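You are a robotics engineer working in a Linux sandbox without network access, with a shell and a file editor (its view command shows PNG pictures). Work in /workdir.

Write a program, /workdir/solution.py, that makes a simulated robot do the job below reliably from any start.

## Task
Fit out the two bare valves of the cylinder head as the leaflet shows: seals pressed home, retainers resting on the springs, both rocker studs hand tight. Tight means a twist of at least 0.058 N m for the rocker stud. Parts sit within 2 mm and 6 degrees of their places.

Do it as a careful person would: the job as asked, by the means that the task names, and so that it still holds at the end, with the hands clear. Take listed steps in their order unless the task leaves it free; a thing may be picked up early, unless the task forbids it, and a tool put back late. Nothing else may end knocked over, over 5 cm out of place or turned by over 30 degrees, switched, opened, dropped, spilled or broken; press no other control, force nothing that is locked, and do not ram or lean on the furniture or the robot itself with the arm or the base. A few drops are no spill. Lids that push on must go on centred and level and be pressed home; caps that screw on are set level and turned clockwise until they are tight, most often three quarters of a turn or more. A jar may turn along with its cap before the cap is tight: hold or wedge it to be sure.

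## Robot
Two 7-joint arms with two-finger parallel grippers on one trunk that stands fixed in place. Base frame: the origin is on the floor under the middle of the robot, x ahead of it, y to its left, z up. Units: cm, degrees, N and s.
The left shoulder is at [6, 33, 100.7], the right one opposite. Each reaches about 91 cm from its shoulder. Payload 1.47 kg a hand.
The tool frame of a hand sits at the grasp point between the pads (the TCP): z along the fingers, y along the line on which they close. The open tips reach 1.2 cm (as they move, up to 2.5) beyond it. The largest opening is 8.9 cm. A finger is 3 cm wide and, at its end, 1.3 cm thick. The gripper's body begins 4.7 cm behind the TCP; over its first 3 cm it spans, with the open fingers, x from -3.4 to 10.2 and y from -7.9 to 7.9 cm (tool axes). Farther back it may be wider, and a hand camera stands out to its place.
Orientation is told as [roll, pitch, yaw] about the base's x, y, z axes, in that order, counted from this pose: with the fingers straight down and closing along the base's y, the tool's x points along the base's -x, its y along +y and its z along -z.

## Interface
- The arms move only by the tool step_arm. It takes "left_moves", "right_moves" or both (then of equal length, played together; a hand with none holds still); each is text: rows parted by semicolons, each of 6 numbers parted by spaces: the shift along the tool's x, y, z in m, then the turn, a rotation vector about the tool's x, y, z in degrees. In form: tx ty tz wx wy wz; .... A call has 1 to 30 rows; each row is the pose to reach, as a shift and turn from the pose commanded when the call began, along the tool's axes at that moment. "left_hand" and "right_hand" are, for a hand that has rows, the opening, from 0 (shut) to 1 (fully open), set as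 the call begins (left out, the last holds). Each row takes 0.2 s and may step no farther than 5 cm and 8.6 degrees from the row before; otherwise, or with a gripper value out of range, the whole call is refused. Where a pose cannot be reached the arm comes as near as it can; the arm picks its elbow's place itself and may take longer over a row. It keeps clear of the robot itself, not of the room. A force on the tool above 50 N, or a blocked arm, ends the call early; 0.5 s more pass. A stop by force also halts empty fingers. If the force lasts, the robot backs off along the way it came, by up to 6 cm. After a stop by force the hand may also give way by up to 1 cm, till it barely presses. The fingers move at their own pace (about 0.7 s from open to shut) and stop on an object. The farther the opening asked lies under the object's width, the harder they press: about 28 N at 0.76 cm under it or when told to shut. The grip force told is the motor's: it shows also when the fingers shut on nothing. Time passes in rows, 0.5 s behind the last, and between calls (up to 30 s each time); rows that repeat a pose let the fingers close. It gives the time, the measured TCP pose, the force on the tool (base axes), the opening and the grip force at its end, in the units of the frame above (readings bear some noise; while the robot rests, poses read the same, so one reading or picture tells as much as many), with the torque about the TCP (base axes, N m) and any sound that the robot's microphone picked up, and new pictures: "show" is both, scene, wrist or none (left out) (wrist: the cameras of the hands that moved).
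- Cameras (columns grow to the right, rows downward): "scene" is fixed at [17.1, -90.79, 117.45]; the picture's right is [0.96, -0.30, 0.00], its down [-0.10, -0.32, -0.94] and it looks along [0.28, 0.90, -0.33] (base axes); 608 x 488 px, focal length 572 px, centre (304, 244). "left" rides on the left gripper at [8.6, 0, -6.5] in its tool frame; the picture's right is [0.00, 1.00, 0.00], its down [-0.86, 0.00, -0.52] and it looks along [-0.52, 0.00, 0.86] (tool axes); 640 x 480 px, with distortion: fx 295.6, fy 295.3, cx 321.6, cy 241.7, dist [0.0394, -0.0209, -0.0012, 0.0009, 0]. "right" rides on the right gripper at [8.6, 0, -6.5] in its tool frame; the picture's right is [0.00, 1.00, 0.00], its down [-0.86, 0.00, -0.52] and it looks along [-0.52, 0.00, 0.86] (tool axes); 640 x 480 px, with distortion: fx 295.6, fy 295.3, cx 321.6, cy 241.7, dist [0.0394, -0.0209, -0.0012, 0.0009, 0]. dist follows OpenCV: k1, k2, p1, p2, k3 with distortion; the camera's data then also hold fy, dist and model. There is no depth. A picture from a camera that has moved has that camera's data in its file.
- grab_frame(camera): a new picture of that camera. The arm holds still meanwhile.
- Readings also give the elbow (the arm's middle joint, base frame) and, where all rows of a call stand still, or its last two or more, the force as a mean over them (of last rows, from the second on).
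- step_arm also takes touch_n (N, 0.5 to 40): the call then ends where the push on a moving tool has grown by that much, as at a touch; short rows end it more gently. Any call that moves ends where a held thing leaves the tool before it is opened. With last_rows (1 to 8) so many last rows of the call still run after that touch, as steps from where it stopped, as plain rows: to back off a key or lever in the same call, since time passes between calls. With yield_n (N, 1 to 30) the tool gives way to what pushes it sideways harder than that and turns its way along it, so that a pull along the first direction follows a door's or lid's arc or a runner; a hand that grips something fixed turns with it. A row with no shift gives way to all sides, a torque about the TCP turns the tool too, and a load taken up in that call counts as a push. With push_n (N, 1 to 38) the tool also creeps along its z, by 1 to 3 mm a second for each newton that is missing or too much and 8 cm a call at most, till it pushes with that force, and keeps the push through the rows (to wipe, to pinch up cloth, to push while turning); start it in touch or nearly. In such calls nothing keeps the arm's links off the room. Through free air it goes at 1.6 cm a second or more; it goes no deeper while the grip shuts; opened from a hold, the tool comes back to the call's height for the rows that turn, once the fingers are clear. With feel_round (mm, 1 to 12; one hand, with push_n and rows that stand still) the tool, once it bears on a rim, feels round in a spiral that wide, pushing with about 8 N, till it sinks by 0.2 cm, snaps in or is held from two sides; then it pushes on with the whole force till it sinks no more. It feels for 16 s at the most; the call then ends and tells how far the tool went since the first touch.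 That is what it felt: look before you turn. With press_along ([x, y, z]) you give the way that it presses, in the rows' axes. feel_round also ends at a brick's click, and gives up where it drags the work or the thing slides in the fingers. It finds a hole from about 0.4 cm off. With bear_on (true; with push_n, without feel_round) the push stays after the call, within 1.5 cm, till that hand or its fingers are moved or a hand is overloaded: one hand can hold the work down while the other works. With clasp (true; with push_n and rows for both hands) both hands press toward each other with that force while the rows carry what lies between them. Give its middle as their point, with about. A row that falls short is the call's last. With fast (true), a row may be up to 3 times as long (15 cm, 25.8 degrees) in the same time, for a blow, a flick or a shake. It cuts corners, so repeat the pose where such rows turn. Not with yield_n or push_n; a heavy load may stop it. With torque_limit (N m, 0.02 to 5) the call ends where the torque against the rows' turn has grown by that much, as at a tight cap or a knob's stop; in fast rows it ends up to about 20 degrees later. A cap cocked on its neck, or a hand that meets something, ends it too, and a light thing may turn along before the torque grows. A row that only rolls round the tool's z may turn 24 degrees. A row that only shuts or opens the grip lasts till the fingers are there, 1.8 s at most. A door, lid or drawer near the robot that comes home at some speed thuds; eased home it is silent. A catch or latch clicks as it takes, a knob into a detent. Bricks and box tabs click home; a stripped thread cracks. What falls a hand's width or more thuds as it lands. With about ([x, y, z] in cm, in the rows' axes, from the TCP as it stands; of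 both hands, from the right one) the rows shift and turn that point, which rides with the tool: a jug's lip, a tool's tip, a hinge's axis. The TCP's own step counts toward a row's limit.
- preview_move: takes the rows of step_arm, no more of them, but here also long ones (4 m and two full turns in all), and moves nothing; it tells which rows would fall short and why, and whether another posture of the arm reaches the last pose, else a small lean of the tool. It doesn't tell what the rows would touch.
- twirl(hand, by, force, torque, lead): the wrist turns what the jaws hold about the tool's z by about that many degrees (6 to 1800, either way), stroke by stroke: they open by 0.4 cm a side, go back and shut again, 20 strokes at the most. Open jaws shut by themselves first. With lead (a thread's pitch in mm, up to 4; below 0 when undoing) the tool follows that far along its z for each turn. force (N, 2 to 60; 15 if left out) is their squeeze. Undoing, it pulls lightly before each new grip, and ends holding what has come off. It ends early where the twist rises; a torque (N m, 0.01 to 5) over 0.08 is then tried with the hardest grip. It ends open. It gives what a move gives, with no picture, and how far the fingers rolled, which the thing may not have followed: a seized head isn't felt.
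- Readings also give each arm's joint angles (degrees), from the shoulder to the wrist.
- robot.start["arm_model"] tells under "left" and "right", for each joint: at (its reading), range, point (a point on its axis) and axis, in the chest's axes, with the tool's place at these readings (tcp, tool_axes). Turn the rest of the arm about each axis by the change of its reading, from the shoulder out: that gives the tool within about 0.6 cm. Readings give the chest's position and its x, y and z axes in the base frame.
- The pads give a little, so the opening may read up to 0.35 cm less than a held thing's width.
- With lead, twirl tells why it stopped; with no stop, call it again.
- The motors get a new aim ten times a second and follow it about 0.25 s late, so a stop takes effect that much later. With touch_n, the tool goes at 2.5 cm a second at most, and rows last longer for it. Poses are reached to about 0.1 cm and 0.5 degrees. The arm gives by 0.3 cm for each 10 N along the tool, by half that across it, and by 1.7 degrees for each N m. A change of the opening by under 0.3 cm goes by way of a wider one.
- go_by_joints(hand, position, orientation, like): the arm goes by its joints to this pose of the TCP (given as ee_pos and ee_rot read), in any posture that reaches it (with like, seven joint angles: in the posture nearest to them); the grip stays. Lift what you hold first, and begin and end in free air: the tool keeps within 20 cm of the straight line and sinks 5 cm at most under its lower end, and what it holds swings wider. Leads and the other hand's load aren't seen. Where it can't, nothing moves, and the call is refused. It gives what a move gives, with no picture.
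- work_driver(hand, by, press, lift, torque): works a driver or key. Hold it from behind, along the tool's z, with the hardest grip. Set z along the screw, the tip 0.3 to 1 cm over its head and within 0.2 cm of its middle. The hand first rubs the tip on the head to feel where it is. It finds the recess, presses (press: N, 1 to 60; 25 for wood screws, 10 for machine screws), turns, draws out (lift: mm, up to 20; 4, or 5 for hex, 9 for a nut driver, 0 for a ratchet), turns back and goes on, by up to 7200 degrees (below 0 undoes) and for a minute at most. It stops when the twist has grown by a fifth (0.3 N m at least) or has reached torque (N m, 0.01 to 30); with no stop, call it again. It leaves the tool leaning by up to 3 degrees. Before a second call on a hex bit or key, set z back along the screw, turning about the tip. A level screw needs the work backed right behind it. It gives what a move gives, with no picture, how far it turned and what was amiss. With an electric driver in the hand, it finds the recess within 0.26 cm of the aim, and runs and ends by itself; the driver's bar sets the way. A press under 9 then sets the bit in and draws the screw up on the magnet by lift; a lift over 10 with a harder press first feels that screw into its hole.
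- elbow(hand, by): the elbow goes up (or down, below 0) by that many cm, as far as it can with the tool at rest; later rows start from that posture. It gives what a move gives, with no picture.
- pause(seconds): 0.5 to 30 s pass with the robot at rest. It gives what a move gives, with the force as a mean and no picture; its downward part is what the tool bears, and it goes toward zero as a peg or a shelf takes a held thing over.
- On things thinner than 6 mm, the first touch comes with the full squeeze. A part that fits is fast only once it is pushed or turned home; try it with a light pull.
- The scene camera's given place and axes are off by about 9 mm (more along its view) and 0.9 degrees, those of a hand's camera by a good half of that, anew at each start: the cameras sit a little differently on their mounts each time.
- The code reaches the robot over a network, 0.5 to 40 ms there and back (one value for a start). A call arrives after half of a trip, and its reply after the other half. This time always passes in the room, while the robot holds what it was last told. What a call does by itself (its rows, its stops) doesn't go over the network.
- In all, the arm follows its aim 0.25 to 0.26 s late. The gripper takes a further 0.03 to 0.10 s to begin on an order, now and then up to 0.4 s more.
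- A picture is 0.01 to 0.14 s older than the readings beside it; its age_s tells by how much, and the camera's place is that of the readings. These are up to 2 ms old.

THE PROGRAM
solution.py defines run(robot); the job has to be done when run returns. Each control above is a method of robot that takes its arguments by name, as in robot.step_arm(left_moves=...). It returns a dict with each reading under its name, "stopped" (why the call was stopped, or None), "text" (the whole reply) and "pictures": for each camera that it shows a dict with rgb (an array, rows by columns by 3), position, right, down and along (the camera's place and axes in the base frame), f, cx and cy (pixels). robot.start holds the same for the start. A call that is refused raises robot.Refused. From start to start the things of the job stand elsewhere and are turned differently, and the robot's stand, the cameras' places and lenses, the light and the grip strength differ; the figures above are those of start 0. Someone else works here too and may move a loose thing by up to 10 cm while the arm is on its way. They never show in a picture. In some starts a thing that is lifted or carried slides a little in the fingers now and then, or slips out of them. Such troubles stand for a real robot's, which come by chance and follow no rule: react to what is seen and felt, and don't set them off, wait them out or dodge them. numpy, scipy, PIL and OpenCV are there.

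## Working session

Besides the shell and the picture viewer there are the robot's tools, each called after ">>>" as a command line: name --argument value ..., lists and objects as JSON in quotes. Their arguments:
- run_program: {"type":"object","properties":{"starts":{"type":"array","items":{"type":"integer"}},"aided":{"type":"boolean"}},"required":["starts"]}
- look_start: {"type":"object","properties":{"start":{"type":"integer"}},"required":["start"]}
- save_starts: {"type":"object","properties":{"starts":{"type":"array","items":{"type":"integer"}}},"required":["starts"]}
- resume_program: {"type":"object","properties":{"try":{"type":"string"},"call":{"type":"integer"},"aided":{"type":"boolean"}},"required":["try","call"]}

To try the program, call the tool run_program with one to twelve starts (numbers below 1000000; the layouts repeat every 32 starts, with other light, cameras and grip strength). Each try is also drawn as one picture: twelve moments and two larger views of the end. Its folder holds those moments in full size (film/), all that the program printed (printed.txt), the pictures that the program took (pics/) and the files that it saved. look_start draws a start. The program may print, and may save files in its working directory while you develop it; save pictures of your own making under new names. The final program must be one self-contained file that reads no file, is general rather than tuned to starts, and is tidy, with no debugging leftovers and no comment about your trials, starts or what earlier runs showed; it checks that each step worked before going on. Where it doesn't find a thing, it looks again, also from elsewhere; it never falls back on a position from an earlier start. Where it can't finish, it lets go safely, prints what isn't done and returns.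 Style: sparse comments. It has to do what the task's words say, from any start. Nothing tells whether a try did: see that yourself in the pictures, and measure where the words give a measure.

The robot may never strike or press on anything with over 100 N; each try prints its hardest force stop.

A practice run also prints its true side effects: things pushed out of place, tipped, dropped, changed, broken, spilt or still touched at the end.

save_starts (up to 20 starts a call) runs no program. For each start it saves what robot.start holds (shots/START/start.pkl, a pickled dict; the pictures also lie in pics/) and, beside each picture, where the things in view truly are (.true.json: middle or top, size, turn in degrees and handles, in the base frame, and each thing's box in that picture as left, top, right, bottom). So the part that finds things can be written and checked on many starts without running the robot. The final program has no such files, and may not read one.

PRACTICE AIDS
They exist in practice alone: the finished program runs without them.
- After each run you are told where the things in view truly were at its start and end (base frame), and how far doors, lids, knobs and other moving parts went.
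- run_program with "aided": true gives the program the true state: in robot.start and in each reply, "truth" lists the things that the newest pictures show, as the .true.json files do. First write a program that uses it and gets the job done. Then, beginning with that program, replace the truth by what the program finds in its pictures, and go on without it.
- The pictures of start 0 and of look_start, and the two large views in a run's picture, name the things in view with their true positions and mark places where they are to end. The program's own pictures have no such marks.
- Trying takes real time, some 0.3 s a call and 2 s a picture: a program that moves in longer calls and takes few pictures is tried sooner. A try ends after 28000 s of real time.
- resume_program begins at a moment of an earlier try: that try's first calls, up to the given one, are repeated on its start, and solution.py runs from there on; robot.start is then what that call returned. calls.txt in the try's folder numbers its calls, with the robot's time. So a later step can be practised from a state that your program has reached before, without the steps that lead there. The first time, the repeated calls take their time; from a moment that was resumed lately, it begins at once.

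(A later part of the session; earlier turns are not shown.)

```bash
cd /workdir; cat x1.py; cat src/g_job.py; wc -l src/*.py solution.py
```

```text
DEV['hexn']=4
STEPS[:]=[STEPS[k] for k in (1,4,6,8)]
# ---------------------------------------------------------------- the job

LEFT, RIGHT = VALVES.values()
THREAD, LEAD = 1.1, 0.19
TIGHT = 0.08
# The parts in their places, in the leaflet's order; the studs as they stand before they are screwed in.
GOALS = [Part(shape, place) for shape, *place in [
    (SHIM, 0, LEFT, 0), (PLATE, STUD_X, (LEFT + RIGHT) / 2, BOSS_TOP),
    (SEAT, 0, LEFT, 0.15), (SEAT, 0, RIGHT, 0), (STUD, STUD_X, LEFT, 2.15), (STUD, STUD_X, RIGHT, 2.15),
    (SEAL, 0, LEFT, 1.05), (SEAL, 0, RIGHT, 1.05), (SPRING, 0, LEFT, 0.32), (SPRING, 0, RIGHT, 0.17),
    (RETAINER, 0, LEFT, 4.92), (RETAINER, 0, RIGHT, 4.77)]]
STEPS = [*product(["fit"], GOALS[:6]), *product(["screw in", "tighten"], GOALS[4:6]), *product(["fit"], GOALS[6:])]
# For each shape: the height at which it first meets something on its way down, and how far
# above its place it may stop and still be past every rim for sure.
ENTRY = {SHIM: (STEM_TOP, 1.2), PLATE: (BOSS_TOP + 0.3, 0.3), SEAT: (STEM_TOP, 0.45), STUD: (2.5, -9),
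         SEAL: (STEM_TOP, 2.0), SPRING: (STEM_TOP, 0.3), RETAINER: (5.4, 0.22)}


def label(goal):
    side = "left" if goal.position[1] > LEFT - 1 else "right"
    return goal.shape.name if goal.shape in (SHIM, PLATE) else f"{side} {goal.shape.name}"


def hand_pose(held, axes, goal):
    """The hand's pose, near these axes, that brings the held part to the goal."""
    if held.shape.round:
        frame = frame_of(axes @ held.axes[:, 2])
        axes = frame @ frame_of(goal.axes[:, 2] @ frame) @ frame.T @ axes
    else:
        axes = goal.axes @ held.axes.T
    return goal.position - axes @ held.position, axes


def likeliest(parts):
    return max(parts, key=lambda part: part.score)


def plain_to_see(part):
    return part.score > 0.6 * part.shape.sure or part.edge_score > 0.3


def misplacement(part, goal):
    """How far the part is off sideways; for the plate, at the worse of its holes."""
    points = np.outer([0] if part.shape.round else [-2.37, 2.37], Y)
    return norm((part.place(points) - goal.place(points))[:, :2]).max()


class Job:
    def __init__(self, robot):
        self.robot, self.calibration = robot, Calibration(np.zeros(4), [])
        self.arms = [Arm(robot, side, self.calibration) for side in SIDES]
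        self.active, self.loose, self.fitted, self.done = None, [], {}, set()
        self.surveys, self.fresh = 0, False

    @property
    def todo(self):
        return [step for step in STEPS if step not in self.done]

    def others(self, part=None):
        return [other for other in [*self.loose, *self.fitted.values()] if other is not part]

    def use(self, arm):
        """Gets the other arm out of this one's way."""
        if self.active is not arm:
            self.park()
            self.active = arm
            arm.note(arm.reply)

    def travel(self, arm, pose, **options):
        self.use(arm)
        return arm.go(*arm.over(arm.pose, pose, self.others(), arm.held), **options)

    def park(self):
        if self.active:
            self.travel(self.active, self.active.parked())
        self.active = None

    # ------------------------------------------------------------ looking

    def locate(self):
        """Finds the head in the first pictures, or else from high above the bench."""
        for tilt in (None, 35, 50, 20):
            for arm in self.arms if tilt else ():
                arm.go((np.array([45, 20 * arm.sign, 115]), hand_axes(-20 * arm.sign, tilt - 20)), look=True)
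            views = [arm.view() for arm in self.arms]
            found = sorted(((find_head(view), view) for view in views), key=lambda pair: -pair[0][0])
            if found[0][0][0] > 4:
                calibration = Calibration(found[0][0][1:], views)
                if max([calibration.place(view) for _, view in found]) > 4:
                    break
        else:
            raise Trouble("the cylinder head was not found")
        self.calibration, self.active = calibration, self.arms[0]
        for arm in self.arms:
            arm.calibration = calibration
            arm.note(arm.reply)

    def survey(self):
        """Looks over the bench with both hands and finds the loose parts; each survey looks from new places."""
        offset = np.array([(0, 0, 0), (-2, 4, -2), (2, -5, 1), (0, 2, 3)][self.surveys % 4])
        self.surveys += 1
        views = []
        for arm in sorted(self.arms, key=lambda arm: (arm is self.active) == (self.surveys == 1)):
            s = arm.sign
            poses = [arm.eye_at(offset + (x, y * s, z), yaw * s, tilt) for x, y, z, yaw, tilt in [
                (-20, -6, 15, 90, 12), (-20, 15, 15, 90, 12), (-6, 9, 21, 130, 35), (-6, 5, 21, 230, 35),
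                (-23, 12, 15, -90, 12), (-23, 33, 15, -90, 12)]]
            for pose in poses[::-1] if arm.twist(*arm.pose) * s > 0 else poses:
                try:
                    views.append(self.travel(arm, pose, gap=8.9, look=True))
                except Trouble as trouble:
                    print(trouble)
        for view in views:
            self.calibration.place(view, learn=False)
        sights = [Sight(view) for view in views]
        self.loose, self.fresh = [], True
        for deck in (False, True):
            wanted = [shape for shape in (SHIM, SEAL, SEAT, PLATE, SPRING, STUD, RETAINER) if self.missing(shape)]
            search = wanted and Search(sights, deck)
            for shape in wanted:
                found = search.find(shape, self.missing(shape), self.others())
                self.loose += [part for part in found if part.score > (1 + 0.2 * deck) * shape.sure]
        log('survey', [v.holes for v in views], np.round(self.calibration.state[:3], 2), ' '.join('%s%.2f' % (p.shape.name[-4:], p.score) for p in self.loose))  #DEV
        record_survey(views, self)  #DEV

    def missing(self, shape):
        return sum(goal.shape is shape for goal in GOALS) - sum(part.shape is shape for part in self.others())

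    def feel_height(self):
        """Touches the table at a free spot, as the pictures leave its height a millimetre unsure."""
        arm, spot = self.active, Planner(self.arms, self.loose, self.active).rests(SHIM)[0].part.position
        self.travel(arm, (spot + 9 * Z, hand_axes(arm.outward(spot, DOWN) + 90 * arm.sign, 0)), gap=0)
        arm.shift(-8 * Z, touch_n=2)
        log('felt', bool(arm.stopped), round(arm.reading[0][2] - tip_reach(0) - TABLE, 2), round(self.calibration.state[2], 2))  #DEV
        if arm.stopped and abs(arm.position[2] - tip_reach(0) - TABLE) < 0.6:
            self.calibration.felt_height(arm.reading[0][2] - tip_reach(0) - TABLE)
        arm.shift(7 * Z)

    def sharpen(self, part, view):
        """The loose part as a close view shows it; the parts round it must be where they were, too."""
        sight, others, shape = Sight(view), self.others(part), part.shape
        for other in self.loose if not self.fresh else ():
            if other is not part and sight.shows(other.place(other.shape.faces) + 0.3 * Z, self.others(other)).mean() > 0.9:
                if fit(other, [sight], (0.2, 0.2, 0.05, 1, 1, 1), self.others(other), stages=2).score < 0.35 * other.shape.sure:
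                    raise Lost(f"a {other.shape.name} is not where it was")
        if not sight.model(part, others):
            return part
        tilt = 5 if shape.height < 1 else 3 if 3 < part.lean < 177 else 0.3
        spin = 3 if shape is PLATE or 45 < part.lean < 135 else 0
        seen = likeliest(fit(part, [sight], (play, play, 0.03, tilt, tilt, spin), others) for play in (0.15, 0.45))
        record('pick', view, part, others, seen)  #DEV
        if not plain_to_see(seen):
            raise Lost(f"the {shape.name} is not where it was")
        return seen

    def look_at_load(self, arm, pose, doubt=False):
        """Moves to the pose and sees how the part sits in the fingers: as it was taken, or after a slide."""
        view = arm.go(pose, look=True)
        sights, others, load = [Sight(view)], self.others(), arm.taken.moved(*arm.pose)
        shape = load.shape
        seen = fit(load, sights, (0.12, 0.04, 0.05, 0.4, 2 if shape.height < 1 else 0.6, 0.3), others, arm.axes)
        play = (0.12, 0.05, 0.2, 0.4, 0.6, 0) if shape is STUD and not doubt else (0.25, 0.05, 0.2, 1, 5, 1)
        slid = likeliest(fit(Part(shape, load.position - drop * Z, load.axes), sights, play, others, arm.axes)
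                         for drop in (0, 0.45, 0.9))
        record('held', view, load, others, seen)  #DEV
        if slid.score > seen.score + (0.02 if doubt else 0.06):
            log('SLID %.2f' % slid.score, np.round(slid.middle - load.middle, 2), round(slid.lean))  #DEV
            seen = slid
        arm.held = seen.within(*arm.pose)

    def inspect(self, goal, view):
        """The part at this place as the view shows it, and whether it sits right."""
        shape, sights = goal.shape, [Sight(view)]
        others = [part for part in self.others() if part.shape is not shape or misplacement(part, goal) > 1]
        if shape is PLATE:
            seen = likeliest(fit(goal, sights, (play, play, 0.02, 0.5, 0.5, 10 * play), others) for play in (0.15, 0.45))
        else:
            seen = fit(goal, sights, (0.05, 0.05, 0.1, 1.5, 1.5, 0), others)
            high = likeliest(fit(Part(shape, goal.position + lift * Z), sights, (0.1, 0.1, 0.2, 6, 6, 0), others)
                             for lift in np.arange(0.35, ENTRY[shape][0] - goal.position[2] + 0.4, 0.6))
            seen = high if high.score > seen.score + 0.06 else seen
        record('placed', view, goal, others, seen)  #DEV
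        if not plain_to_see(seen):
            raise Lost(f"the {label(goal)} is not in its place")
        return seen, misplacement(seen, goal) < 0.2 and seen.position[2] < goal.position[2] + 0.25 and seen.lean < 6

    # ------------------------------------------------------------ handling

    def plan(self, goal):
        """The next part to take, and its carry: toward the goal, or out of the way of the part that is wanted."""
        shape = goal.shape
        parts = sorted((part for part in self.loose if part.shape is shape),
                       key=lambda part: (norm(part.position[:2] - goal.position[:2]) > 1, part.lean > 35))
        if not parts:
            raise Lost(f"no {shape.name} is in sight")
        jobs = [(part, [Target(goal, shape.drop, 0, True)]) for part in parts]
        near = sorted(self.loose, key=lambda other: norm(other.middle - parts[0].middle))
        jobs += [(other, []) for other in near[1:] if norm(other.middle - parts[0].middle) < 7]
        for part, targets in jobs:
            planner = Planner(self.arms, self.others(part), self.active)
            for _ in range(8):
                carry = planner.route(part, targets)
                if not carry:
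                    break
                log('plan', describe(carry))  #DEV
                if self.in_reach(part, carry):
                    return part, carry
        raise Lost(f"there is no way to take the {shape.name}")

    def in_reach(self, part, carry):
        """Asks the robot about the carry, and bars the pose that it cannot reach."""
        arm, grip = carry.arm, carry.grip
        self.use(arm)
        pick, place = grip.pose(carry.part, carry.pick.spin), grip.pose(carry.target.part, carry.place.spin)
        before, after, above = [(pose[0] + way[-1], pose[1]) for pose, way in (
            (pick, carry.pick.empty), (pick, carry.pick.laden), (place, carry.place.laden))]
        first = arm.over(arm.pose, before, self.others()) + [pick, after]
        if arm.reaches(first + arm.over(after, above, self.others(part), carry.part.within(*pick)) + [place]):
            return True
        arm.barred.append(place if arm.reaches(first) else pick)
        return False

    def pick(self, part, carry):
        arm, grip, access = carry.arm, carry.grip, carry.pick
        position, axes = grip.pose(carry.part, access.spin)
        seen = self.sharpen(part, self.travel(arm, (position + access.empty[-1], axes), gap=access.gap, look=True))
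        self.loose[self.loose.index(part)], self.fresh = seen, False
        taken = carry.part.within(part.position, part.axes).moved(seen.position, seen.axes)
        position, axes = hand_pose(carry.part.within(position, axes), axes, taken)
        way = [(position + offset, axes) for offset in access.empty[:0:-1]]
        arm.go(*way[1:], (position + access.empty[1] * min(1, 1.2 / norm(access.empty[1])), axes), touch_n=3)
        if not arm.stopped:
            flat = part.shape is SHIM and hand_room(position, axes, grip.width, (), False).min() < 0.1
            arm.settle(position - 0.4 * flat * Z, axes)
        log('pick off', np.round(arm.position - position, 2), bool(arm.stopped))  #DEV
        if norm(arm.position - position) > 0.55:
            arm.go(*[pose for pose in way[::-1] if pose[0][2] > arm.position[2]], touch_n=6)
            arm.barred.append((position, axes))
            raise Lost(f"the fingers met something on their way to the {part.shape.name}")
        arm.step([arm.pose], gap=0)
        log('grip %.2f/%.2f' % (arm.gap, grip.width), arm.reply[arm.side + '_finger_force'], arm.reply[arm.side + '_force'])  #DEV
        if not -0.45 < arm.gap - grip.width < 0.5:
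            arm.step([arm.pose], gap=access.gap)
            arm.go(*way[::-1], touch_n=6)
            raise Lost(f"the fingers missed the {part.shape.name}")
        arm.held = arm.taken = taken.within(*arm.pose)
        arm.held.position[1] -= arm.held.middle[1]
        arm.width, arm.grip = arm.gap, grip
        self.loose.remove(seen)
        way = [(position + offset, axes) for offset in access.laden[1:]]
        try:
            arm.go(*way, pace=2)
        except Lost:
            arm.go(*[pose for pose in way if pose[0][2] > arm.position[2]], touch_n=6)
            raise

    def release(self, arm, gap):
        arm.held = None
        arm.step([arm.pose], gap=gap)

    def put_down(self, arm, rest, place):
        """Lowers the held part onto the table."""
        position, axes = hand_pose(arm.held, arm.grip.pose(rest, place.spin)[1], rest)
        self.travel(arm, (position + 4 * Z, axes))
        self.look_at_load(arm, (position + 2 * Z, axes))
        position, axes = hand_pose(arm.held, axes, rest)
        arm.go((position + 0.8 * Z, axes), (position - 0.5 * Z, axes), touch_n=2)
        self.loose.append(Part(rest.shape, np.r_[arm.load.position[:2], rest.position[2]], rest.axes))
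        log('put down', np.round(arm.load.position - rest.position, 2), truth_near(arm.load, rest))  #DEV
        self.release(arm, place.gap)
        arm.shift(RISE * Z)

    def insert(self, arm, goal, axes):
        """Lines the held part up with its place by sight, then lowers it by touch."""
        hover = Part(goal.shape, np.r_[goal.position[:2], ENTRY[goal.shape][0] + 1.1])
        position, axes = hand_pose(arm.held, axes, hover)
        self.travel(arm, (position + 2.5 * Z, axes))
        for attempt in range(3):
            for _ in range(3):
                self.look_at_load(arm, hand_pose(arm.held, axes, hover), attempt > 0)
                if norm(arm.load.position[:2] - goal.position[:2]) < 0.25 and arm.load.lean < 3:
                    break
            arm.settle(*hand_pose(arm.held, axes, Part(goal.shape, hover.position - 0.6 * Z)))
            if self.lower(arm, goal):
                return
            arm.shift((hover.position - arm.load.position) * Z)
        raise Trouble(f"the {label(goal)} does not go in")

    def lower(self, arm, goal):
        """Brings the held part down past every rim, feeling round where it rests on one."""
        def miss():
            log('  low', np.round(arm.load.position - goal.position, 2), arm.stopped[-90:-45], arm.heard, arm.reply[arm.side + '_force'], truth_near(arm.load, goal))  #DEV
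            return arm.load.position - goal.position

        def press(force, aim=0.0):
            arm.shift(-miss() * [aim, aim, 1] - 0.6 * Z, touch_n=force, pace=1.5)

        shape, slack, arm.heard = goal.shape, ENTRY[goal.shape][1], ""
        press(3, 0.6)
        if shape is PLATE:
            for _ in range(6):
                if norm(miss()[:2]) < 0.09:
                    break
                arm.shift(0.3 * Z - 0.6 * miss() * [1, 1, 0])
                press(2)
            return miss()[2] < slack
        for _ in range(3):
            before = miss()[2]
            if before < slack:
                break
            arm.step([arm.pose] * 2, push_n=6, feel_round=3, press_along=list(-Z @ arm.axes))
            if miss()[2] > before - 0.15:
                break
        if shape is SEAL:
            if miss()[2] < slack and "snap" not in arm.heard:
                press(16)
            return "snap" in arm.heard or miss()[2] < 0.15
        if shape is STUD:
            return "two sides" in arm.stopped and miss()[2] < 0.9 and norm(miss()[:2]) < 0.5
        return miss()[2] < max(slack, 0.3)

    def fit_in(self, goal):
        """Does one carry toward the goal; tells whether the part is in its place now."""
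        part, carry = self.plan(goal)
        arm = carry.arm
        self.pick(part, carry)
        if not carry.target.final:
            self.put_down(arm, carry.target.part, carry.place)
            return False
        self.insert(arm, goal, carry.grip.pose(goal, carry.place.spin)[1])
        self.release(arm, carry.place.gap)
        view = arm.go((np.r_[arm.position[:2], max(arm.position[2] + 5, 11)], arm.axes), look=True)
        seen, right = self.inspect(goal, view)
        if right or "snap" in arm.heard:
            self.fitted[goal] = Part(goal.shape, goal.position)
        else:
            self.loose.append(seen)
        return goal in self.fitted

    def clear(self):
        """After a mishap: lifts the hand, and sets what it still holds down on the table."""
        arm = self.active
        if not arm:
            return
        if not arm.held and arm.gap > 0.3:
            arm.step([arm.pose], gap=arm.gap + 0.5)
        arm.shift(Z * np.clip(12 - arm.position[2], 0.1, 7), touch_n=8)
        if arm.held:
            planner = Planner([arm], self.others(), arm)
            for rest in planner.rests(arm.held.shape):
                if place := planner.access(rest.part, arm.grip, arm, 0.6):
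                    return self.put_down(arm, rest.part, place)
            arm.shift(Z * (TABLE - arm.position[2]), touch_n=3)
            self.release(arm, arm.gap + 1)
            arm.shift(RISE * Z)

    # ------------------------------------------------------------ screwing

    def stroke(self, stud, grips, yaws, gap, sink=0.0):
        """The arm and the grip that can turn the stud farthest at a time, with the first yaw and the span."""
        ways = []
        spins = np.array([about(Z, yaw) for yaw in yaws])
        for grip in grips:
            positions, axes = grip.pose(stud, spins)
            roomy = hand_room(positions - sink * Z, axes, gap, self.others(stud)).min(1) > 0.03
            for arm in self.arms:
                free = roomy & (arm.effort(positions + Z, axes) < 1.3) & (np.abs(arm.twist(positions, axes)) < 120)
                for start, end in np.flatnonzero(np.diff(np.r_[0, free, 0])).reshape(-1, 2):
                    if (span := min(yaws[start] - yaws[end - 1], 165)) > 25:
                        ways.append((np.log(span) - grip.tilt / 70 + 0.03 * (arm is self.active),
                                     arm, grip, (yaws[start] + yaws[end - 1] + span) / 2, span))
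        if not ways:
            raise Trouble(f"the {label(stud)} cannot be turned")
        log('stroke', [(w[1].side, w[2].tilt, int(w[3]), int(w[4])) for w in [max(ways, key=lambda way: way[0])]])  #DEV
        return max(ways, key=lambda way: way[0])[1:]

    def turn_stud(self, arm, stud, degrees, lead=0.0, **options):
        """Turns the hand clockwise about the stud, following the thread's lead."""
        (position, axes), centre = arm.pose, stud.position
        steps = np.linspace(0, degrees, 1 + int(np.ceil(abs(degrees) / (20 if options.get("fast") else 8.3))))[1:]
        arm.step([(centre + about(Z, -a) @ (position - centre) - lead * a / 360 * Z, about(Z, -a) @ axes) for a in steps], **options)
        if arm.stopped:
            raise Trouble(f"the hand was held up at the {label(stud)}: {arm.stopped}")

    def take_hold(self, arm, stud, pose, width):
        if arm.go(pose, touch_n=4) or norm(arm.position - pose[0]) > 0.5:
            raise Trouble(f"the fingers met something at the {label(stud)}")
        arm.step([arm.pose], gap=0)
        if abs(arm.gap - width) > 0.35:
            raise Trouble(f"the fingers missed the {label(stud)}")

    def screw_in(self, goal):
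        """Runs the stud down by its shank, on which the fingers slip once it is seated."""
        stud, down = self.fitted[goal], Part(STUD, goal.position - THREAD * Z)
        left = stud.position[2] - down.position[2]
        grips = [Grip(STUD, STUD.holds[0], tilt, 0.9, 0) for tilt in TILTS[:9]]
        arm, grip, first, span = self.stroke(stud, grips, np.arange(360, 0, -5), 2.2, left)
        position, axes = grip.pose(stud, about(Z, first))
        self.travel(arm, (position + 3.5 * Z, axes), gap=1.9)
        for turned in np.arange(0, left / LEAD * 360 + 160, span):
            self.take_hold(arm, stud, (position - min(LEAD * turned / 360, left) * Z, axes), grip.width)
            self.turn_stud(arm, stud, span, LEAD)
            arm.step([arm.pose], gap=1.9)
            self.turn_stud(arm, stud, -span, fast=True)
        seen, right = self.inspect(down, arm.shift(5 * Z, look=True))
        log('screwed', truth_near(seen, down))  #DEV
        stud.position[2] = down.position[2] if right else min(seen.position[2], goal.position[2])
        return right

    def twist_on(self, arm, stud, count):
        """The mean torque with which the stud resists the hand, in N m."""
        replies = [arm.reply] + [self.robot.pause(seconds=0.5) for _ in range(count - 1)]
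        lever = turn(Z * self.calibration.state[3]) @ (arm.position - stud.position) / 100
        return np.mean([reply[arm.side + "_torque"][2] + np.cross(lever, reply[arm.side + "_force"])[2] for reply in replies])

    def tighten(self, goal):
        """Turns the stud by its hexagon, with the fingers' corners, until it holds the twist."""
        stud = self.fitted[goal]
        grips = [Grip(STUD, (1.72 + tilt / 43, 1.85, 1.5, 2.3), tilt, 0, -1.15) for tilt in range(0, 22, 3)]
        arm, grip, first, span = self.stroke(stud, grips, np.arange(207, 152, -2), 2.1)
        position, axes = grip.pose(stud, about(Z, first))
        self.travel(arm, (position + 5 * Z, axes), gap=2.6, look=True)
        arm.go((position + 1.5 * Z, axes), touch_n=3)
        arm.settle(position + 1.2 * Z, axes)
        arm.settle(position, axes)
        log('hex off', np.round(arm.position - position, 2), bool(arm.stopped))  #DEV
        self.take_hold(arm, stud, arm.pose if norm(arm.position - position) < 0.35 else (position, axes), grip.width)
        tight = False
        for _ in range(round(span / 5)):
            self.turn_stud(arm, stud, 5)
            log('  hex %.3f' % self.twist_on(arm, stud, DEV.get('hexn', 1)), arm.gap, arm.heard, arm.reply[arm.side + '_force'], [t['yaw'] for t in arm.reply.get('truth', []) if 'stud' in t['name'] and abs(t['centre'][1] - self.calibration.state[1] - stud.position[1]) < 1])  #DEV
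            if tight := self.twist_on(arm, stud, 1) > TIGHT - 0.03 and self.twist_on(arm, stud, 5) > TIGHT and not DEV.get('hexn'):
                break
        arm.step([arm.pose], gap=2.5)
        arm.shift(6 * Z, touch_n=6)
        if not tight and not DEV.get('hexn'):
            self.done.remove(("screw in", goal))
        return tight or DEV.get('hexn')

    # ------------------------------------------------------------ the order of things

    def work(self):
        """Takes the first step that is open, again and again; after a mishap it looks over the bench anew."""
        actions, patience = {"fit": self.fit_in, "screw in": self.screw_in, "tighten": self.tighten}, dict.fromkeys(STEPS, 12)
        while self.todo and patience[step := self.todo[0]] > 0:
            checkpoint(self)  #DEV
            patience[step] -= 1
            try:
                if actions[step[0]](step[1]):
                    self.done.add(step)
                    for arm in self.arms:
                        arm.barred = []
            except Trouble as trouble:
                print(trouble)
                patience[step] -= 1.5
                self.clear()
                self.survey()


def run(robot):
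    job = Job(robot)
    try:
        job.locate()
        job.survey()
        job.feel_height()
        job.work()
    except Trouble as trouble:
        print(trouble)
    try:
        job.clear()
        job.park()
    except Trouble as trouble:
        print(trouble)
    if job.todo:
        print("not done:", ", ".join(f"{verb} the {label(goal)}" for verb, goal in job.todo))
    79 src/a_base.py
   176 src/b_view.py
   206 src/c_shape.py
   252 src/d_see.py
   178 src/e_arm.py
   190 src/f_plan.py
   475 src/g_job.py
  1630 solution.py
  3186 total
```

```bash
cd /workdir; cat src/a_base.py src/e_arm.py
```

```text
"""Fits the valve gear to the two bare valves of the cylinder head, as the leaflet shows.

All places are in the head's frame, in cm: the origin lies on the deck, on the line of the
valves and at mid length; x points away from the robot, y to its left, z up.
"""
from collections import namedtuple
from functools import cache
from itertools import product

import cv2
import numpy as np
from scipy.spatial.transform import Rotation

X, Y, Z = np.eye(3)
DOWN = np.diag([-1.0, 1.0, -1.0])
SIDES = ("left", "right")

TABLE, RACK_TOP, RACK_X = -11.2, -9.6, -17.0
VALVES = {"left": 7.955, "right": 3.215}
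FITTED = np.array([-19.12, -14.38, -7.955, -3.215, 14.38, 19.12])
STEM_TOP, GUIDE_TOP, STUD_X, BOSS_TOP = 5.2, 1.8, 4.6, 2.2
# Drilled holes that serve as landmarks: x, y, z, radius.
HOLES = np.array(
    [(-8.165, s * y, -3.5, 0.63) for y in (5.795, 16.49, 23.48) for s in (-1, 1)]
    + [(x, s * 10.985, 1.06, 0.29) for x in (-5.075, 8.92) for s in (-1, 1)]
    + [(-2.59, k * 11.165, 0, 0.63) for k in range(-2, 3)]
    + [(6.595, k * 11.17, 0, 0.62) for k in range(-1, 2)]
    + [(STUD_X, y, BOSS_TOP, 0.53) for y in VALVES.values()]
    + [(RACK_X, y, RACK_TOP, 0.53) for y in (-13.6, -17.2)])


class Trouble(Exception):
    """A step did not work out."""


class Lost(Trouble):
    """A part is not where it was thought to be."""


def norm(v):
    return np.linalg.norm(v, axis=-1)


def unit(v):
    return v / (norm(v)[..., None] + 1e-12)


def turn(vector):
    return cv2.Rodrigues(np.asarray(vector, float))[0]


def about(axis, degrees):
    return turn(axis * np.radians(degrees))


def angle(a, b):
    return np.degrees(np.arccos(np.clip(np.sum(a * b, -1), -1, 1)))


def wrap(degrees):
    return (degrees + 180) % 360 - 180


def frame_of(axis):
    """The least turn that takes the z axis to this one."""
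    side = np.cross(Z, axis)
    return about(unit(side) if norm(side) > 1e-6 else X, angle(Z, axis))


def hand_axes(yaw, tilt):
    """Fingers down, camera toward the robot at yaw 0; a positive tilt raises the camera."""
    return about(Z, yaw) @ about(Y, tilt) @ DOWN


def tip_reach(gap):
    """How far the fingertips lie beyond the TCP at this opening."""
    return np.sqrt(5.5 ** 2 - (gap / 2 - 0.9) ** 2) - 3.0


# ---------------------------------------------------------------- arms

class Arm:
    """One arm. Every move starts from the latest reading, so errors do not add up."""

    def __init__(self, robot, side, calibration):
        self.robot, self.side, self.calibration = robot, side, calibration
        self.sign = 1 if side == "left" else -1
        self.model = robot.start["arm_model"][side]
        self.base = np.array(robot.start["chest position"]) + self.model["point"][0]
        self.held = self.taken = self.grip = None
        self.width, self.heard, self.barred = 0.0, "", []
        self.note(robot.start)

    def note(self, reply):
        """Takes in a reply. The joint angles give the TCP with less noise than its own reading."""
        model, side = self.model, self.side
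        tcp = np.array(model["tcp"], float)
        for now, then, point, axis in [*zip(reply[side + "_joint angles"], model["at"], model["point"], model["axis"])][::-1]:
            tcp = point + about(np.array(axis), now - then) @ (tcp - point)
        tcp = reply["chest position"] + tcp @ np.array(reply["chest axes"])
        self.reading = (0.75 * tcp + 0.25 * np.array(reply[side + "_ee_pos"]),
                        Rotation.from_euler("xyz", reply[side + "_ee_rot"], degrees=True).as_matrix() @ DOWN)
        self.reply, self.gap, self.stopped = reply, reply[side + "_finger_gap"], reply.get("stopped") or ""
        self.position, self.axes = self.calibration.to_head(*self.reading)

    def view(self):
        return View(self.reply, self.side, self.reading)

    @property
    def shoulder(self):
        return self.calibration.to_head(self.base)[0]

    def outward(self, position, axes):
        """The yaw at which the camera faces away from the shoulder, mid-range for the wrist."""
        way = position - 24.7 * axes[..., 2] - self.shoulder
        return np.degrees(np.arctan2(way[..., 1], way[..., 0])) + 180

    def twist(self, position, axes):
        yaw = np.degrees(np.arctan2(-axes[..., 1, 0] - axes[..., 0, 1], axes[..., 1, 1] - axes[..., 0, 0]))
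        return wrap(yaw - self.outward(position, axes))

    def stretch(self, position, axes):
        """The distance from the shoulder to the wrist."""
        fingers = axes[..., 2]
        way = position - 24.7 * fingers - self.shoulder
        return norm(way - 7.6 * unit(way - fingers * np.sum(way * fingers, -1, keepdims=True)))

    def effort(self, position, axes):
        """Nil in the middle of the arm's range, endless beyond it."""
        stretch, twist = self.stretch(position, axes), np.abs(self.twist(position, axes))
        out = (stretch > 64.2) | (stretch < 19) | (twist > 140)
        for spot, barred in self.barred:
            out = out | (norm(position - spot) < 8) & ((axes * barred).sum((-1, -2)) > 2.7)
        return np.where(out, np.inf, ramp(stretch, 61, 64) ** 2 + ramp(-stretch, -30, -19) ** 2 + 0.5 * ramp(twist, 70, 140) ** 2)

    def path(self, start, end, pace=4.5, turn_pace=8.0):
        """Poses from one pose to another; the wrist turns the way that its range allows."""
        twists = [self.twist(*start), self.twist(*end)]
        wrist = self.sign * self.reply[self.side + "_joint angles"][6]
        for k, (position, axes) in enumerate((start, end)):
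            if abs(wrist - twists[k]) > 250 and np.trace(axes.T @ self.axes) > 2.9:
                twists[k] += np.copysign(360, wrist)
        yaws = np.array(twists) + [self.outward(*start), self.outward(*end)]
        turned = np.hypot(yaws[1] - yaws[0], angle(start[1][:, 2], end[1][:, 2]))
        count = int(np.ceil(max(norm(end[0] - start[0]) / pace, turned / turn_pace, 1)))
        while True:
            poses = [(start[0] + t * (end[0] - start[0]),
                      frame_of(-unit((1 - t) * start[1][:, 2] + t * end[1][:, 2]))
                      @ hand_axes((1 - t) * yaws[0] + t * yaws[1], 0)) for t in np.linspace(0, 1, count + 1)]
            if all(np.trace(a[1].T @ b[1]) > 1 + 2 * np.cos(np.radians(turn_pace + 0.2)) for a, b in zip(poses, poses[1:])):
                return poses[1:]
            count += 1

    def rows(self, poses):
        rows, last = [], np.zeros(3)
        for position, axes in poses:
            vector = Rotation.from_matrix(self.axes.T @ axes).as_rotvec(degrees=True)
            last = min((vector + k * unit(vector) for k in (0, -360, 360)), key=lambda option: norm(option - last))
            rows.append(" ".join(f"{v:.5f}" for v in (*(position - self.position) @ self.axes / 100, *last)))
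        return ";".join(rows)

    def step(self, poses, gap=None, **options):
        options[self.side + "_moves"] = self.rows(poses)
        if gap is not None:
            options[self.side + "_hand"] = float(np.clip(gap / 8.9, 0, 1))
        try:
            self.note(self.robot.step_arm(**options))
        except self.robot.Refused as refusal:
            raise Trouble(f"a move was refused: {refusal}") from None
        self.heard += str(self.reply.get("heard", ""))
        if self.held and self.gap < self.width - 0.6 or "left the tool" in self.stopped:
            name, self.held = self.held.shape.name if self.held else "part", None
            raise Lost(f"the {name} slipped from the fingers")

    @property
    def pose(self):
        return self.position, self.axes

    @property
    def load(self):
        """The held part where it is now."""
        return self.held.moved(*self.pose)

    def go(self, *stops, gap=None, look=False, pace=4.5, **options):
        """Moves through the poses, or until a touch; with look, returns the picture taken at the last one."""
        stops = list(stops)
        while stops:
            poses, ends = [], []
            for start, end in zip([self.pose] + stops, stops):
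                poses += self.path(start, end, pace)
                ends.append(len(poses))
            count = min(len(poses), 21)
            stops = [stop for stop, end in zip(stops, ends) if end > count]
            shown = look and not stops
            self.step(poses[:count] + poses[-1:] * shown, gap, **options, **{"show": "wrist"} if shown else {})
            if self.stopped and "touch_n" in options:
                return None
            position, axes = poses[count - 1]
            if self.stopped or norm(self.position - position) > 1.3 or np.trace(axes.T @ self.axes) < 2.99:
                raise Trouble(f"the {self.side} arm was held up: {self.stopped or 'out of reach'}")
        if look:
            view = self.view()
            view.holes = self.calibration.place(view)
            self.position, self.axes = view.tool
            return view

    def shift(self, way, **options):
        return self.go((self.position + way, self.axes), **options)

    def settle(self, position, axes):
        """Goes to the pose until a touch, and again while it is off; tells how far off it remains."""
        for _ in range(3):
            self.go((position, axes), touch_n=3)
            if self.stopped or np.abs(self.position - position).max() < 0.11:
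                break
        return norm(self.position - position)

    def reaches(self, stops):
        """Asks the robot whether the arm can go through these poses."""
        poses = [pose for start, end in zip([self.pose] + stops, stops) for pose in self.path(start, end, 25, 50)]
        try:
            text = self.robot.preview_move(**{self.side + "_moves": self.rows(poses)})["text"]
            if "fall short" in text: log(text[:200])  #DEV
            return "fall short" not in text
        except self.robot.Refused:
            return True

    def over(self, start, end, parts, held=None):
        """The stops on a way from pose to pose that keeps the hand, and what it holds, clear of everything."""
        points = np.r_[finger_points(self.gap), BODY, held.place(held.shape.faces) if held else BODY[:1]]
        low, high = sorted((start[0][2], end[0][2]))
        ways = []
        for level in np.r_[np.arange(low, high, 2), high + np.arange(0, 16, 2)]:
            a, b = [(np.r_[position[:2], max(position[2], level)], axes) for position, axes in (start, end)]
            positions, axes = map(np.array, zip(a, *self.path(a, b, 1.5, 6)))
            world = positions[:, None] + points @ axes.swapaxes(1, 2)
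            free = np.minimum(clearance(world, parts), world[..., 2] - TABLE - 6).min(1)
            needs = np.minimum(*[free[k] + 0.1 * norm(positions - positions[k]) - 0.1 for k in (0, -1)])
            lack = max((np.clip(needs, 0.8, 2.5) - free).max(), 0) + ramp(self.stretch(positions, axes).max(), 64.2, 65)
            ways.append((lack + 0.01 * level, [a] * bool(level > start[0][2]) + [b] + [end] * bool(level > end[0][2])))
            if lack == 0:
                break
        return min(ways, key=lambda way: way[0])[1]

    def eye_at(self, eye, yaw, tilt):
        """The pose that brings the camera there, or as near as the arm reaches."""
        axes = hand_axes(yaw, tilt)
        position = np.array(eye, float) - axes @ self.calibration.mount(self.side)[0]
        while self.stretch(position, axes) > 62.5:
            position = position + unit((self.shoulder - position) * [1, 1, 0])
        return position, axes

    def parked(self):
        spot = self.shoulder + [24, 17 * self.sign, 10]
        return spot, hand_axes(self.outward(spot, DOWN) + np.clip(self.twist(*self.pose), -120, 120), 0)
```

>>> run_program --starts '[14,1,7]' --aided true

```text
start 14: the program ran to its end; ended at 303 s after 146 calls; force stops 1, the hardest at 50 N; side effects: none; picture: runs/018_start14/film.png
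truly, at the start (base frame, cm): brass spring seat middle [53.5, 12.2, 76.0], turned 90.0 degrees; black valve spring middle [46.6, -5.8, 74.5], turned -90.0 degrees; silver spring retainer middle [53.5, -13.9, 75.8], turned 90.0 degrees; brass spring seat middle [53.5, 7.6, 76.0], turned 90.0 degrees; black valve spring middle [47.5, -17.9, 75.5], turned -166.0 degrees; silver spring retainer middle [53.5, -18.5, 75.8], turned 90.0 degrees; red spring shim middle [53.5, 17.0, 75.7], turned 90.0 degrees; black guide plate middle [54.3, -32.2, 76.4], turned -90.0 degrees; blue stem seal middle [45.8, -24.2, 73.7], turned -96.0 degrees; rocker stud middle [47.4, -37.9, 75.9], turned 137.0 degrees; blue stem seal middle [59.4, -0.7, 73.7], turned -139.0 degrees; rocker stud middle [58.0, -15.8, 75.9], turned 174.0 degrees
truly, at the end (base frame, cm): brass spring seat middle [53.5, 12.2, 76.0], turned 90.0 degrees; black valve spring middle [46.6, -5.8, 74.5], turned -90.0 degrees; silver spring retainer middle [53.5, -13.9, 75.8], turned 90.0 degrees; brass spring seat middle [53.5, 7.6, 76.0], turned 90.0 degrees; black valve spring middle [47.5, -17.9, 75.5], turned -166.0 degrees; silver spring retainer middle [53.5, -18.5, 75.8], turned 90.0 degrees; red spring shim middle [53.5, 17.0, 75.7], turned 90.0 degrees; black guide plate middle [76.1, -3.4, 87.0], turned -91.0 degrees; blue stem seal middle [45.8, -24.2, 73.7], turned -96.0 degrees; rocker stud middle [75.1, -1.0, 88.2], turned 172.0 degrees; blue stem seal middle [59.4, -0.7, 73.7], turned -139.0 degrees; rocker stud middle [58.0, -15.8, 75.9], turned 174.0 degrees; valve gear leaflet middle [97.8, -8.0, 98.3], turned -91.0 degrees; white mailer right front ear middle [49.3, 54.7, 73.1], turned to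 -0.0 degrees (shut 90.0, open 0.0)
truly, parts that move: white mailer right front ear turns from 90 (shut) to 0 (open) degrees: -0 at the start, -0 to -0 on the way, -0 at the end; white mailer front wall turns from 90 (shut) to 0 (open) degrees: 0 at the start, 0 to 0 on the way, 0 at the end; white mailer right inner wall turns from 90 (shut) to 0 (open) degrees: -0 at the start, -0 to -0 on the way, -0 at the end; white mailer right wall top turns from 90 (shut) to 0 (open) degrees: -0 at the start, -0 to -0 on the way, -0 at the end
Traceback (most recent call last):
  File "solution.py", line 1625, in run
    try: (DEV.get('main') or _run)(r)
         ~~~~~~~~~~~~~~~~~~~~~~~~~^^^
  File "solution.py", line 1549, in run
    job.work()
    ~~~~~~~~^^
  File "solution.py", line 1532, in work
    if actions[step[0]](step[1]):
       ~~~~~~~~~~~~~~~~^^^^^^^^^
  File "solution.py", line 1502, in tighten
    grips = [Grip(STUD, (1.72 + tilt / 43, 1.85, 1.5, 2.3), tilt, 0, -1.15) for tilt in range(0, 22, 3)]
             ~~~~^^^^^^^^^^^^^^^^^^^^^^^^^^^^^^^^^^^^^^^^^^^^^^^^^^^^^^^^^^
  File "solution.py", line 949, in __init__
    + 0.4 * abs(shift) + 0.3 * shape.holds.index(hold) + min(abs(tilt), 45) / 60)
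                               ~~~~~~~~~~~~~~~~~^^^^^^
ValueError: (1.72, 1.85, 1.5, 2.3) is not in list

start 1: the program ran to its end; ended at 252 s after 116 calls; force stops 1, the hardest at 50 N; side effects: none; picture: runs/018_start1/film.png
truly, at the start (base frame, cm): brass spring seat middle [33.5, 27.2, 76.0], turned 90.0 degrees; black valve spring middle [24.8, -6.5, 75.5], turned -36.0 degrees; silver spring retainer middle [33.5, 1.1, 75.8], turned 90.0 degrees; brass spring seat middle [33.5, 22.6, 76.0], turned 90.0 degrees; black valve spring middle [40.6, 33.7, 75.5], turned 78.0 degrees; silver spring retainer middle [33.6, -9.9, 75.1], turned 99.0 degrees; red spring shim middle [33.5, 32.0, 75.7], turned 90.0 degrees; black guide plate middle [34.3, -17.2, 76.4], turned -90.0 degrees; blue stem seal middle [39.0, -1.9, 73.7], turned 42.0 degrees; rocker stud middle [37.4, 17.6, 75.9], turned -65.0 degrees; blue stem seal middle [26.8, -13.8, 73.7], turned -54.0 degrees; rocker stud middle [39.2, -17.3, 75.9], turned 2.0 degrees; white mailer right inner wall middle [37.5, 61.6, 73.1], turned to -0.0 degrees (shut 90.0, open 0.0); white mailer right wall top middle [37.5, 65.0, 73.1], turned to -0.0 degrees (shut 90.0, open 0.0)
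truly, at the end (base frame, cm): brass spring seat middle [33.5, 27.2, 76.0], turned 90.0 degrees; black valve spring middle [24.8, -6.5, 75.5], turned -36.0 degrees; silver spring retainer middle [33.5, 1.1, 75.8], turned 90.0 degrees; brass spring seat middle [33.5, 22.6, 76.0], turned 90.0 degrees; black valve spring middle [40.6, 33.7, 75.5], turned 78.0 degrees; silver spring retainer middle [33.6, -9.9, 75.1], turned 99.0 degrees; red spring shim middle [33.5, 32.0, 75.7], turned 90.0 degrees; black guide plate middle [56.2, 11.6, 87.0], turned -90.0 degrees; blue stem seal middle [39.0, -1.9, 73.7], turned 42.0 degrees; rocker stud middle [55.1, 14.0, 88.2], turned -17.0 degrees; blue stem seal middle [26.8, -13.8, 73.7], turned -54.0 degrees; rocker stud middle [39.2, -17.3, 75.9], turned 2.0 degrees; valve gear leaflet middle [77.7, 5.8, 98.3], turned -89.0 degrees; black cover nut middle [47.5, -53.4, 82.7], turned -90.0 degrees; black cover nut middle [45.7, -62.3, 82.7], turned -90.0 degrees; gold pump cover middle [47.5, -58.0, 81.4], turned -90.0 degrees
truly, parts that move: white mailer right inner wall turns from 90 (shut) to 0 (open) degrees: -0 at the start, -0 to -0 on the way, -0 at the end; white mailer right wall top turns from 90 (shut) to 0 (open) degrees: -0 at the start, -0 to -0 on the way, -0 at the end; white mailer right front ear turns from 90 (shut) to 0 (open) degrees: -0 at the start, -0 to -0 on the way, -0 at the end; white mailer right outer wall turns from 90 (shut) to 0 (open) degrees: -0 at the start, -0 to -0 on the way, -0 at the end
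Traceback (most recent call last):
  File "solution.py", line 1625, in run
    try: (DEV.get('main') or _run)(r)
         ~~~~~~~~~~~~~~~~~~~~~~~~~^^^
  File "solution.py", line 1549, in run
    job.work()
    ~~~~~~~~^^
  File "solution.py", line 1532, in work
    if actions[step[0]](step[1]):
       ~~~~~~~~~~~~~~~~^^^^^^^^^
  File "solution.py", line 1502, in tighten
    grips = [Grip(STUD, (1.72 + tilt / 43, 1.85, 1.5, 2.3), tilt, 0, -1.15) for tilt in range(0, 22, 3)]
             ~~~~^^^^^^^^^^^^^^^^^^^^^^^^^^^^^^^^^^^^^^^^^^^^^^^^^^^^^^^^^^
  File "solution.py", line 949, in __init__
    + 0.4 * abs(shift) + 0.3 * shape.holds.index(hold) + min(abs(tilt), 45) / 60)
                               ~~~~~~~~~~~~~~~~~^^^^^^
ValueError: (1.72, 1.85, 1.5, 2.3) is not in list

start 7: the program ran to its end; ended at 260 s after 117 calls; force stops 0; side effects: none; picture: runs/018_start7/film.png
truly, at the start (base frame, cm): brass spring seat middle [38.5, 27.2, 76.0], turned 90.0 degrees; black valve spring middle [31.6, 38.0, 75.5], turned 153.0 degrees; silver spring retainer middle [38.5, 1.1, 75.8], turned 90.0 degrees; brass spring seat middle [38.5, 22.6, 76.0], turned 90.0 degrees; black valve spring middle [44.1, 10.4, 75.5], turned 72.0 degrees; silver spring retainer middle [38.5, -3.5, 75.8], turned 90.0 degrees; red spring shim middle [38.5, 32.0, 75.7], turned 90.0 degrees; black guide plate middle [39.3, -17.2, 76.4], turned -90.0 degrees; blue stem seal middle [35.8, 16.1, 75.3], turned 125.0 degrees; rocker stud middle [35.4, -25.6, 75.9], turned 90.0 degrees; blue stem seal middle [32.2, 12.2, 73.7], turned -81.0 degrees; rocker stud middle [33.4, -5.2, 75.9], turned -78.0 degrees; green stem seal box middle [57.5, 57.5, 73.9], turned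 -95.0 degrees; white mailer right inner wall middle [42.5, 61.6, 73.1], turned to -0.0 degrees (shut 90.0, open 0.0); white mailer right wall top middle [42.5, 65.0, 73.1], turned to -0.0 degrees (shut 90.0, open 0.0); white mailer right outer wall middle [42.5, 68.5, 73.1], turned to -0.0 degrees (shut 90.0, open 0.0)
truly, at the end (base frame, cm): brass spring seat middle [38.5, 27.2, 76.0], turned 90.0 degrees; black valve spring middle [31.6, 38.0, 75.5], turned 153.0 degrees; silver spring retainer middle [38.5, 1.1, 75.8], turned 90.0 degrees; brass spring seat middle [38.5, 22.6, 76.0], turned 90.0 degrees; black valve spring middle [44.1, 10.4, 75.5], turned 72.0 degrees; silver spring retainer middle [38.5, -3.5, 75.8], turned 90.0 degrees; red spring shim middle [38.5, 32.0, 75.7], turned 90.0 degrees; black guide plate middle [61.3, 11.6, 87.0], turned -90.0 degrees; blue stem seal middle [35.8, 16.1, 75.3], turned 125.0 degrees; rocker stud middle [60.1, 14.0, 88.2], turned -145.0 degrees; blue stem seal middle [32.2, 12.2, 73.7], turned -81.0 degrees; rocker stud middle [33.4, -5.2, 75.9], turned -78.0 degrees; valve gear leaflet middle [82.6, 5.7, 98.3], turned -90.0 degrees; black cover nut middle [52.5, -53.4, 82.7], turned -90.0 degrees; black cover nut middle [50.8, -62.3, 82.7], turned -90.0 degrees; gold pump cover middle [52.5, -57.9, 81.4], turned -90.0 degrees
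truly, parts that move: white mailer right inner wall turns from 90 (shut) to 0 (open) degrees: -0 at the start, -0 to -0 on the way, -0 at the end; white mailer right wall top turns from 90 (shut) to 0 (open) degrees: -0 at the start, -0 to -0 on the way, -0 at the end; white mailer right outer wall turns from 90 (shut) to 0 (open) degrees: -0 at the start, -0 to -0 on the way, -0 at the end; white mailer right front ear turns from 90 (shut) to 0 (open) degrees: -0 at the start, -0 to -0 on the way, -0 at the end
Traceback (most recent call last):
  File "solution.py", line 1625, in run
    try: (DEV.get('main') or _run)(r)
         ~~~~~~~~~~~~~~~~~~~~~~~~~^^^
  File "solution.py", line 1549, in run
    job.work()
    ~~~~~~~~^^
  File "solution.py", line 1532, in work
    if actions[step[0]](step[1]):
       ~~~~~~~~~~~~~~~~^^^^^^^^^
  File "solution.py", line 1502, in tighten
    grips = [Grip(STUD, (1.72 + tilt / 43, 1.85, 1.5, 2.3), tilt, 0, -1.15) for tilt in range(0, 22, 3)]
             ~~~~^^^^^^^^^^^^^^^^^^^^^^^^^^^^^^^^^^^^^^^^^^^^^^^^^^^^^^^^^^
  File "solution.py", line 949, in __init__
    + 0.4 * abs(shift) + 0.3 * shape.holds.index(hold) + min(abs(tilt), 45) / 60)
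                               ~~~~~~~~~~~~~~~~~^^^^^^
ValueError: (1.72, 1.85, 1.5, 2.3) is not in list
```

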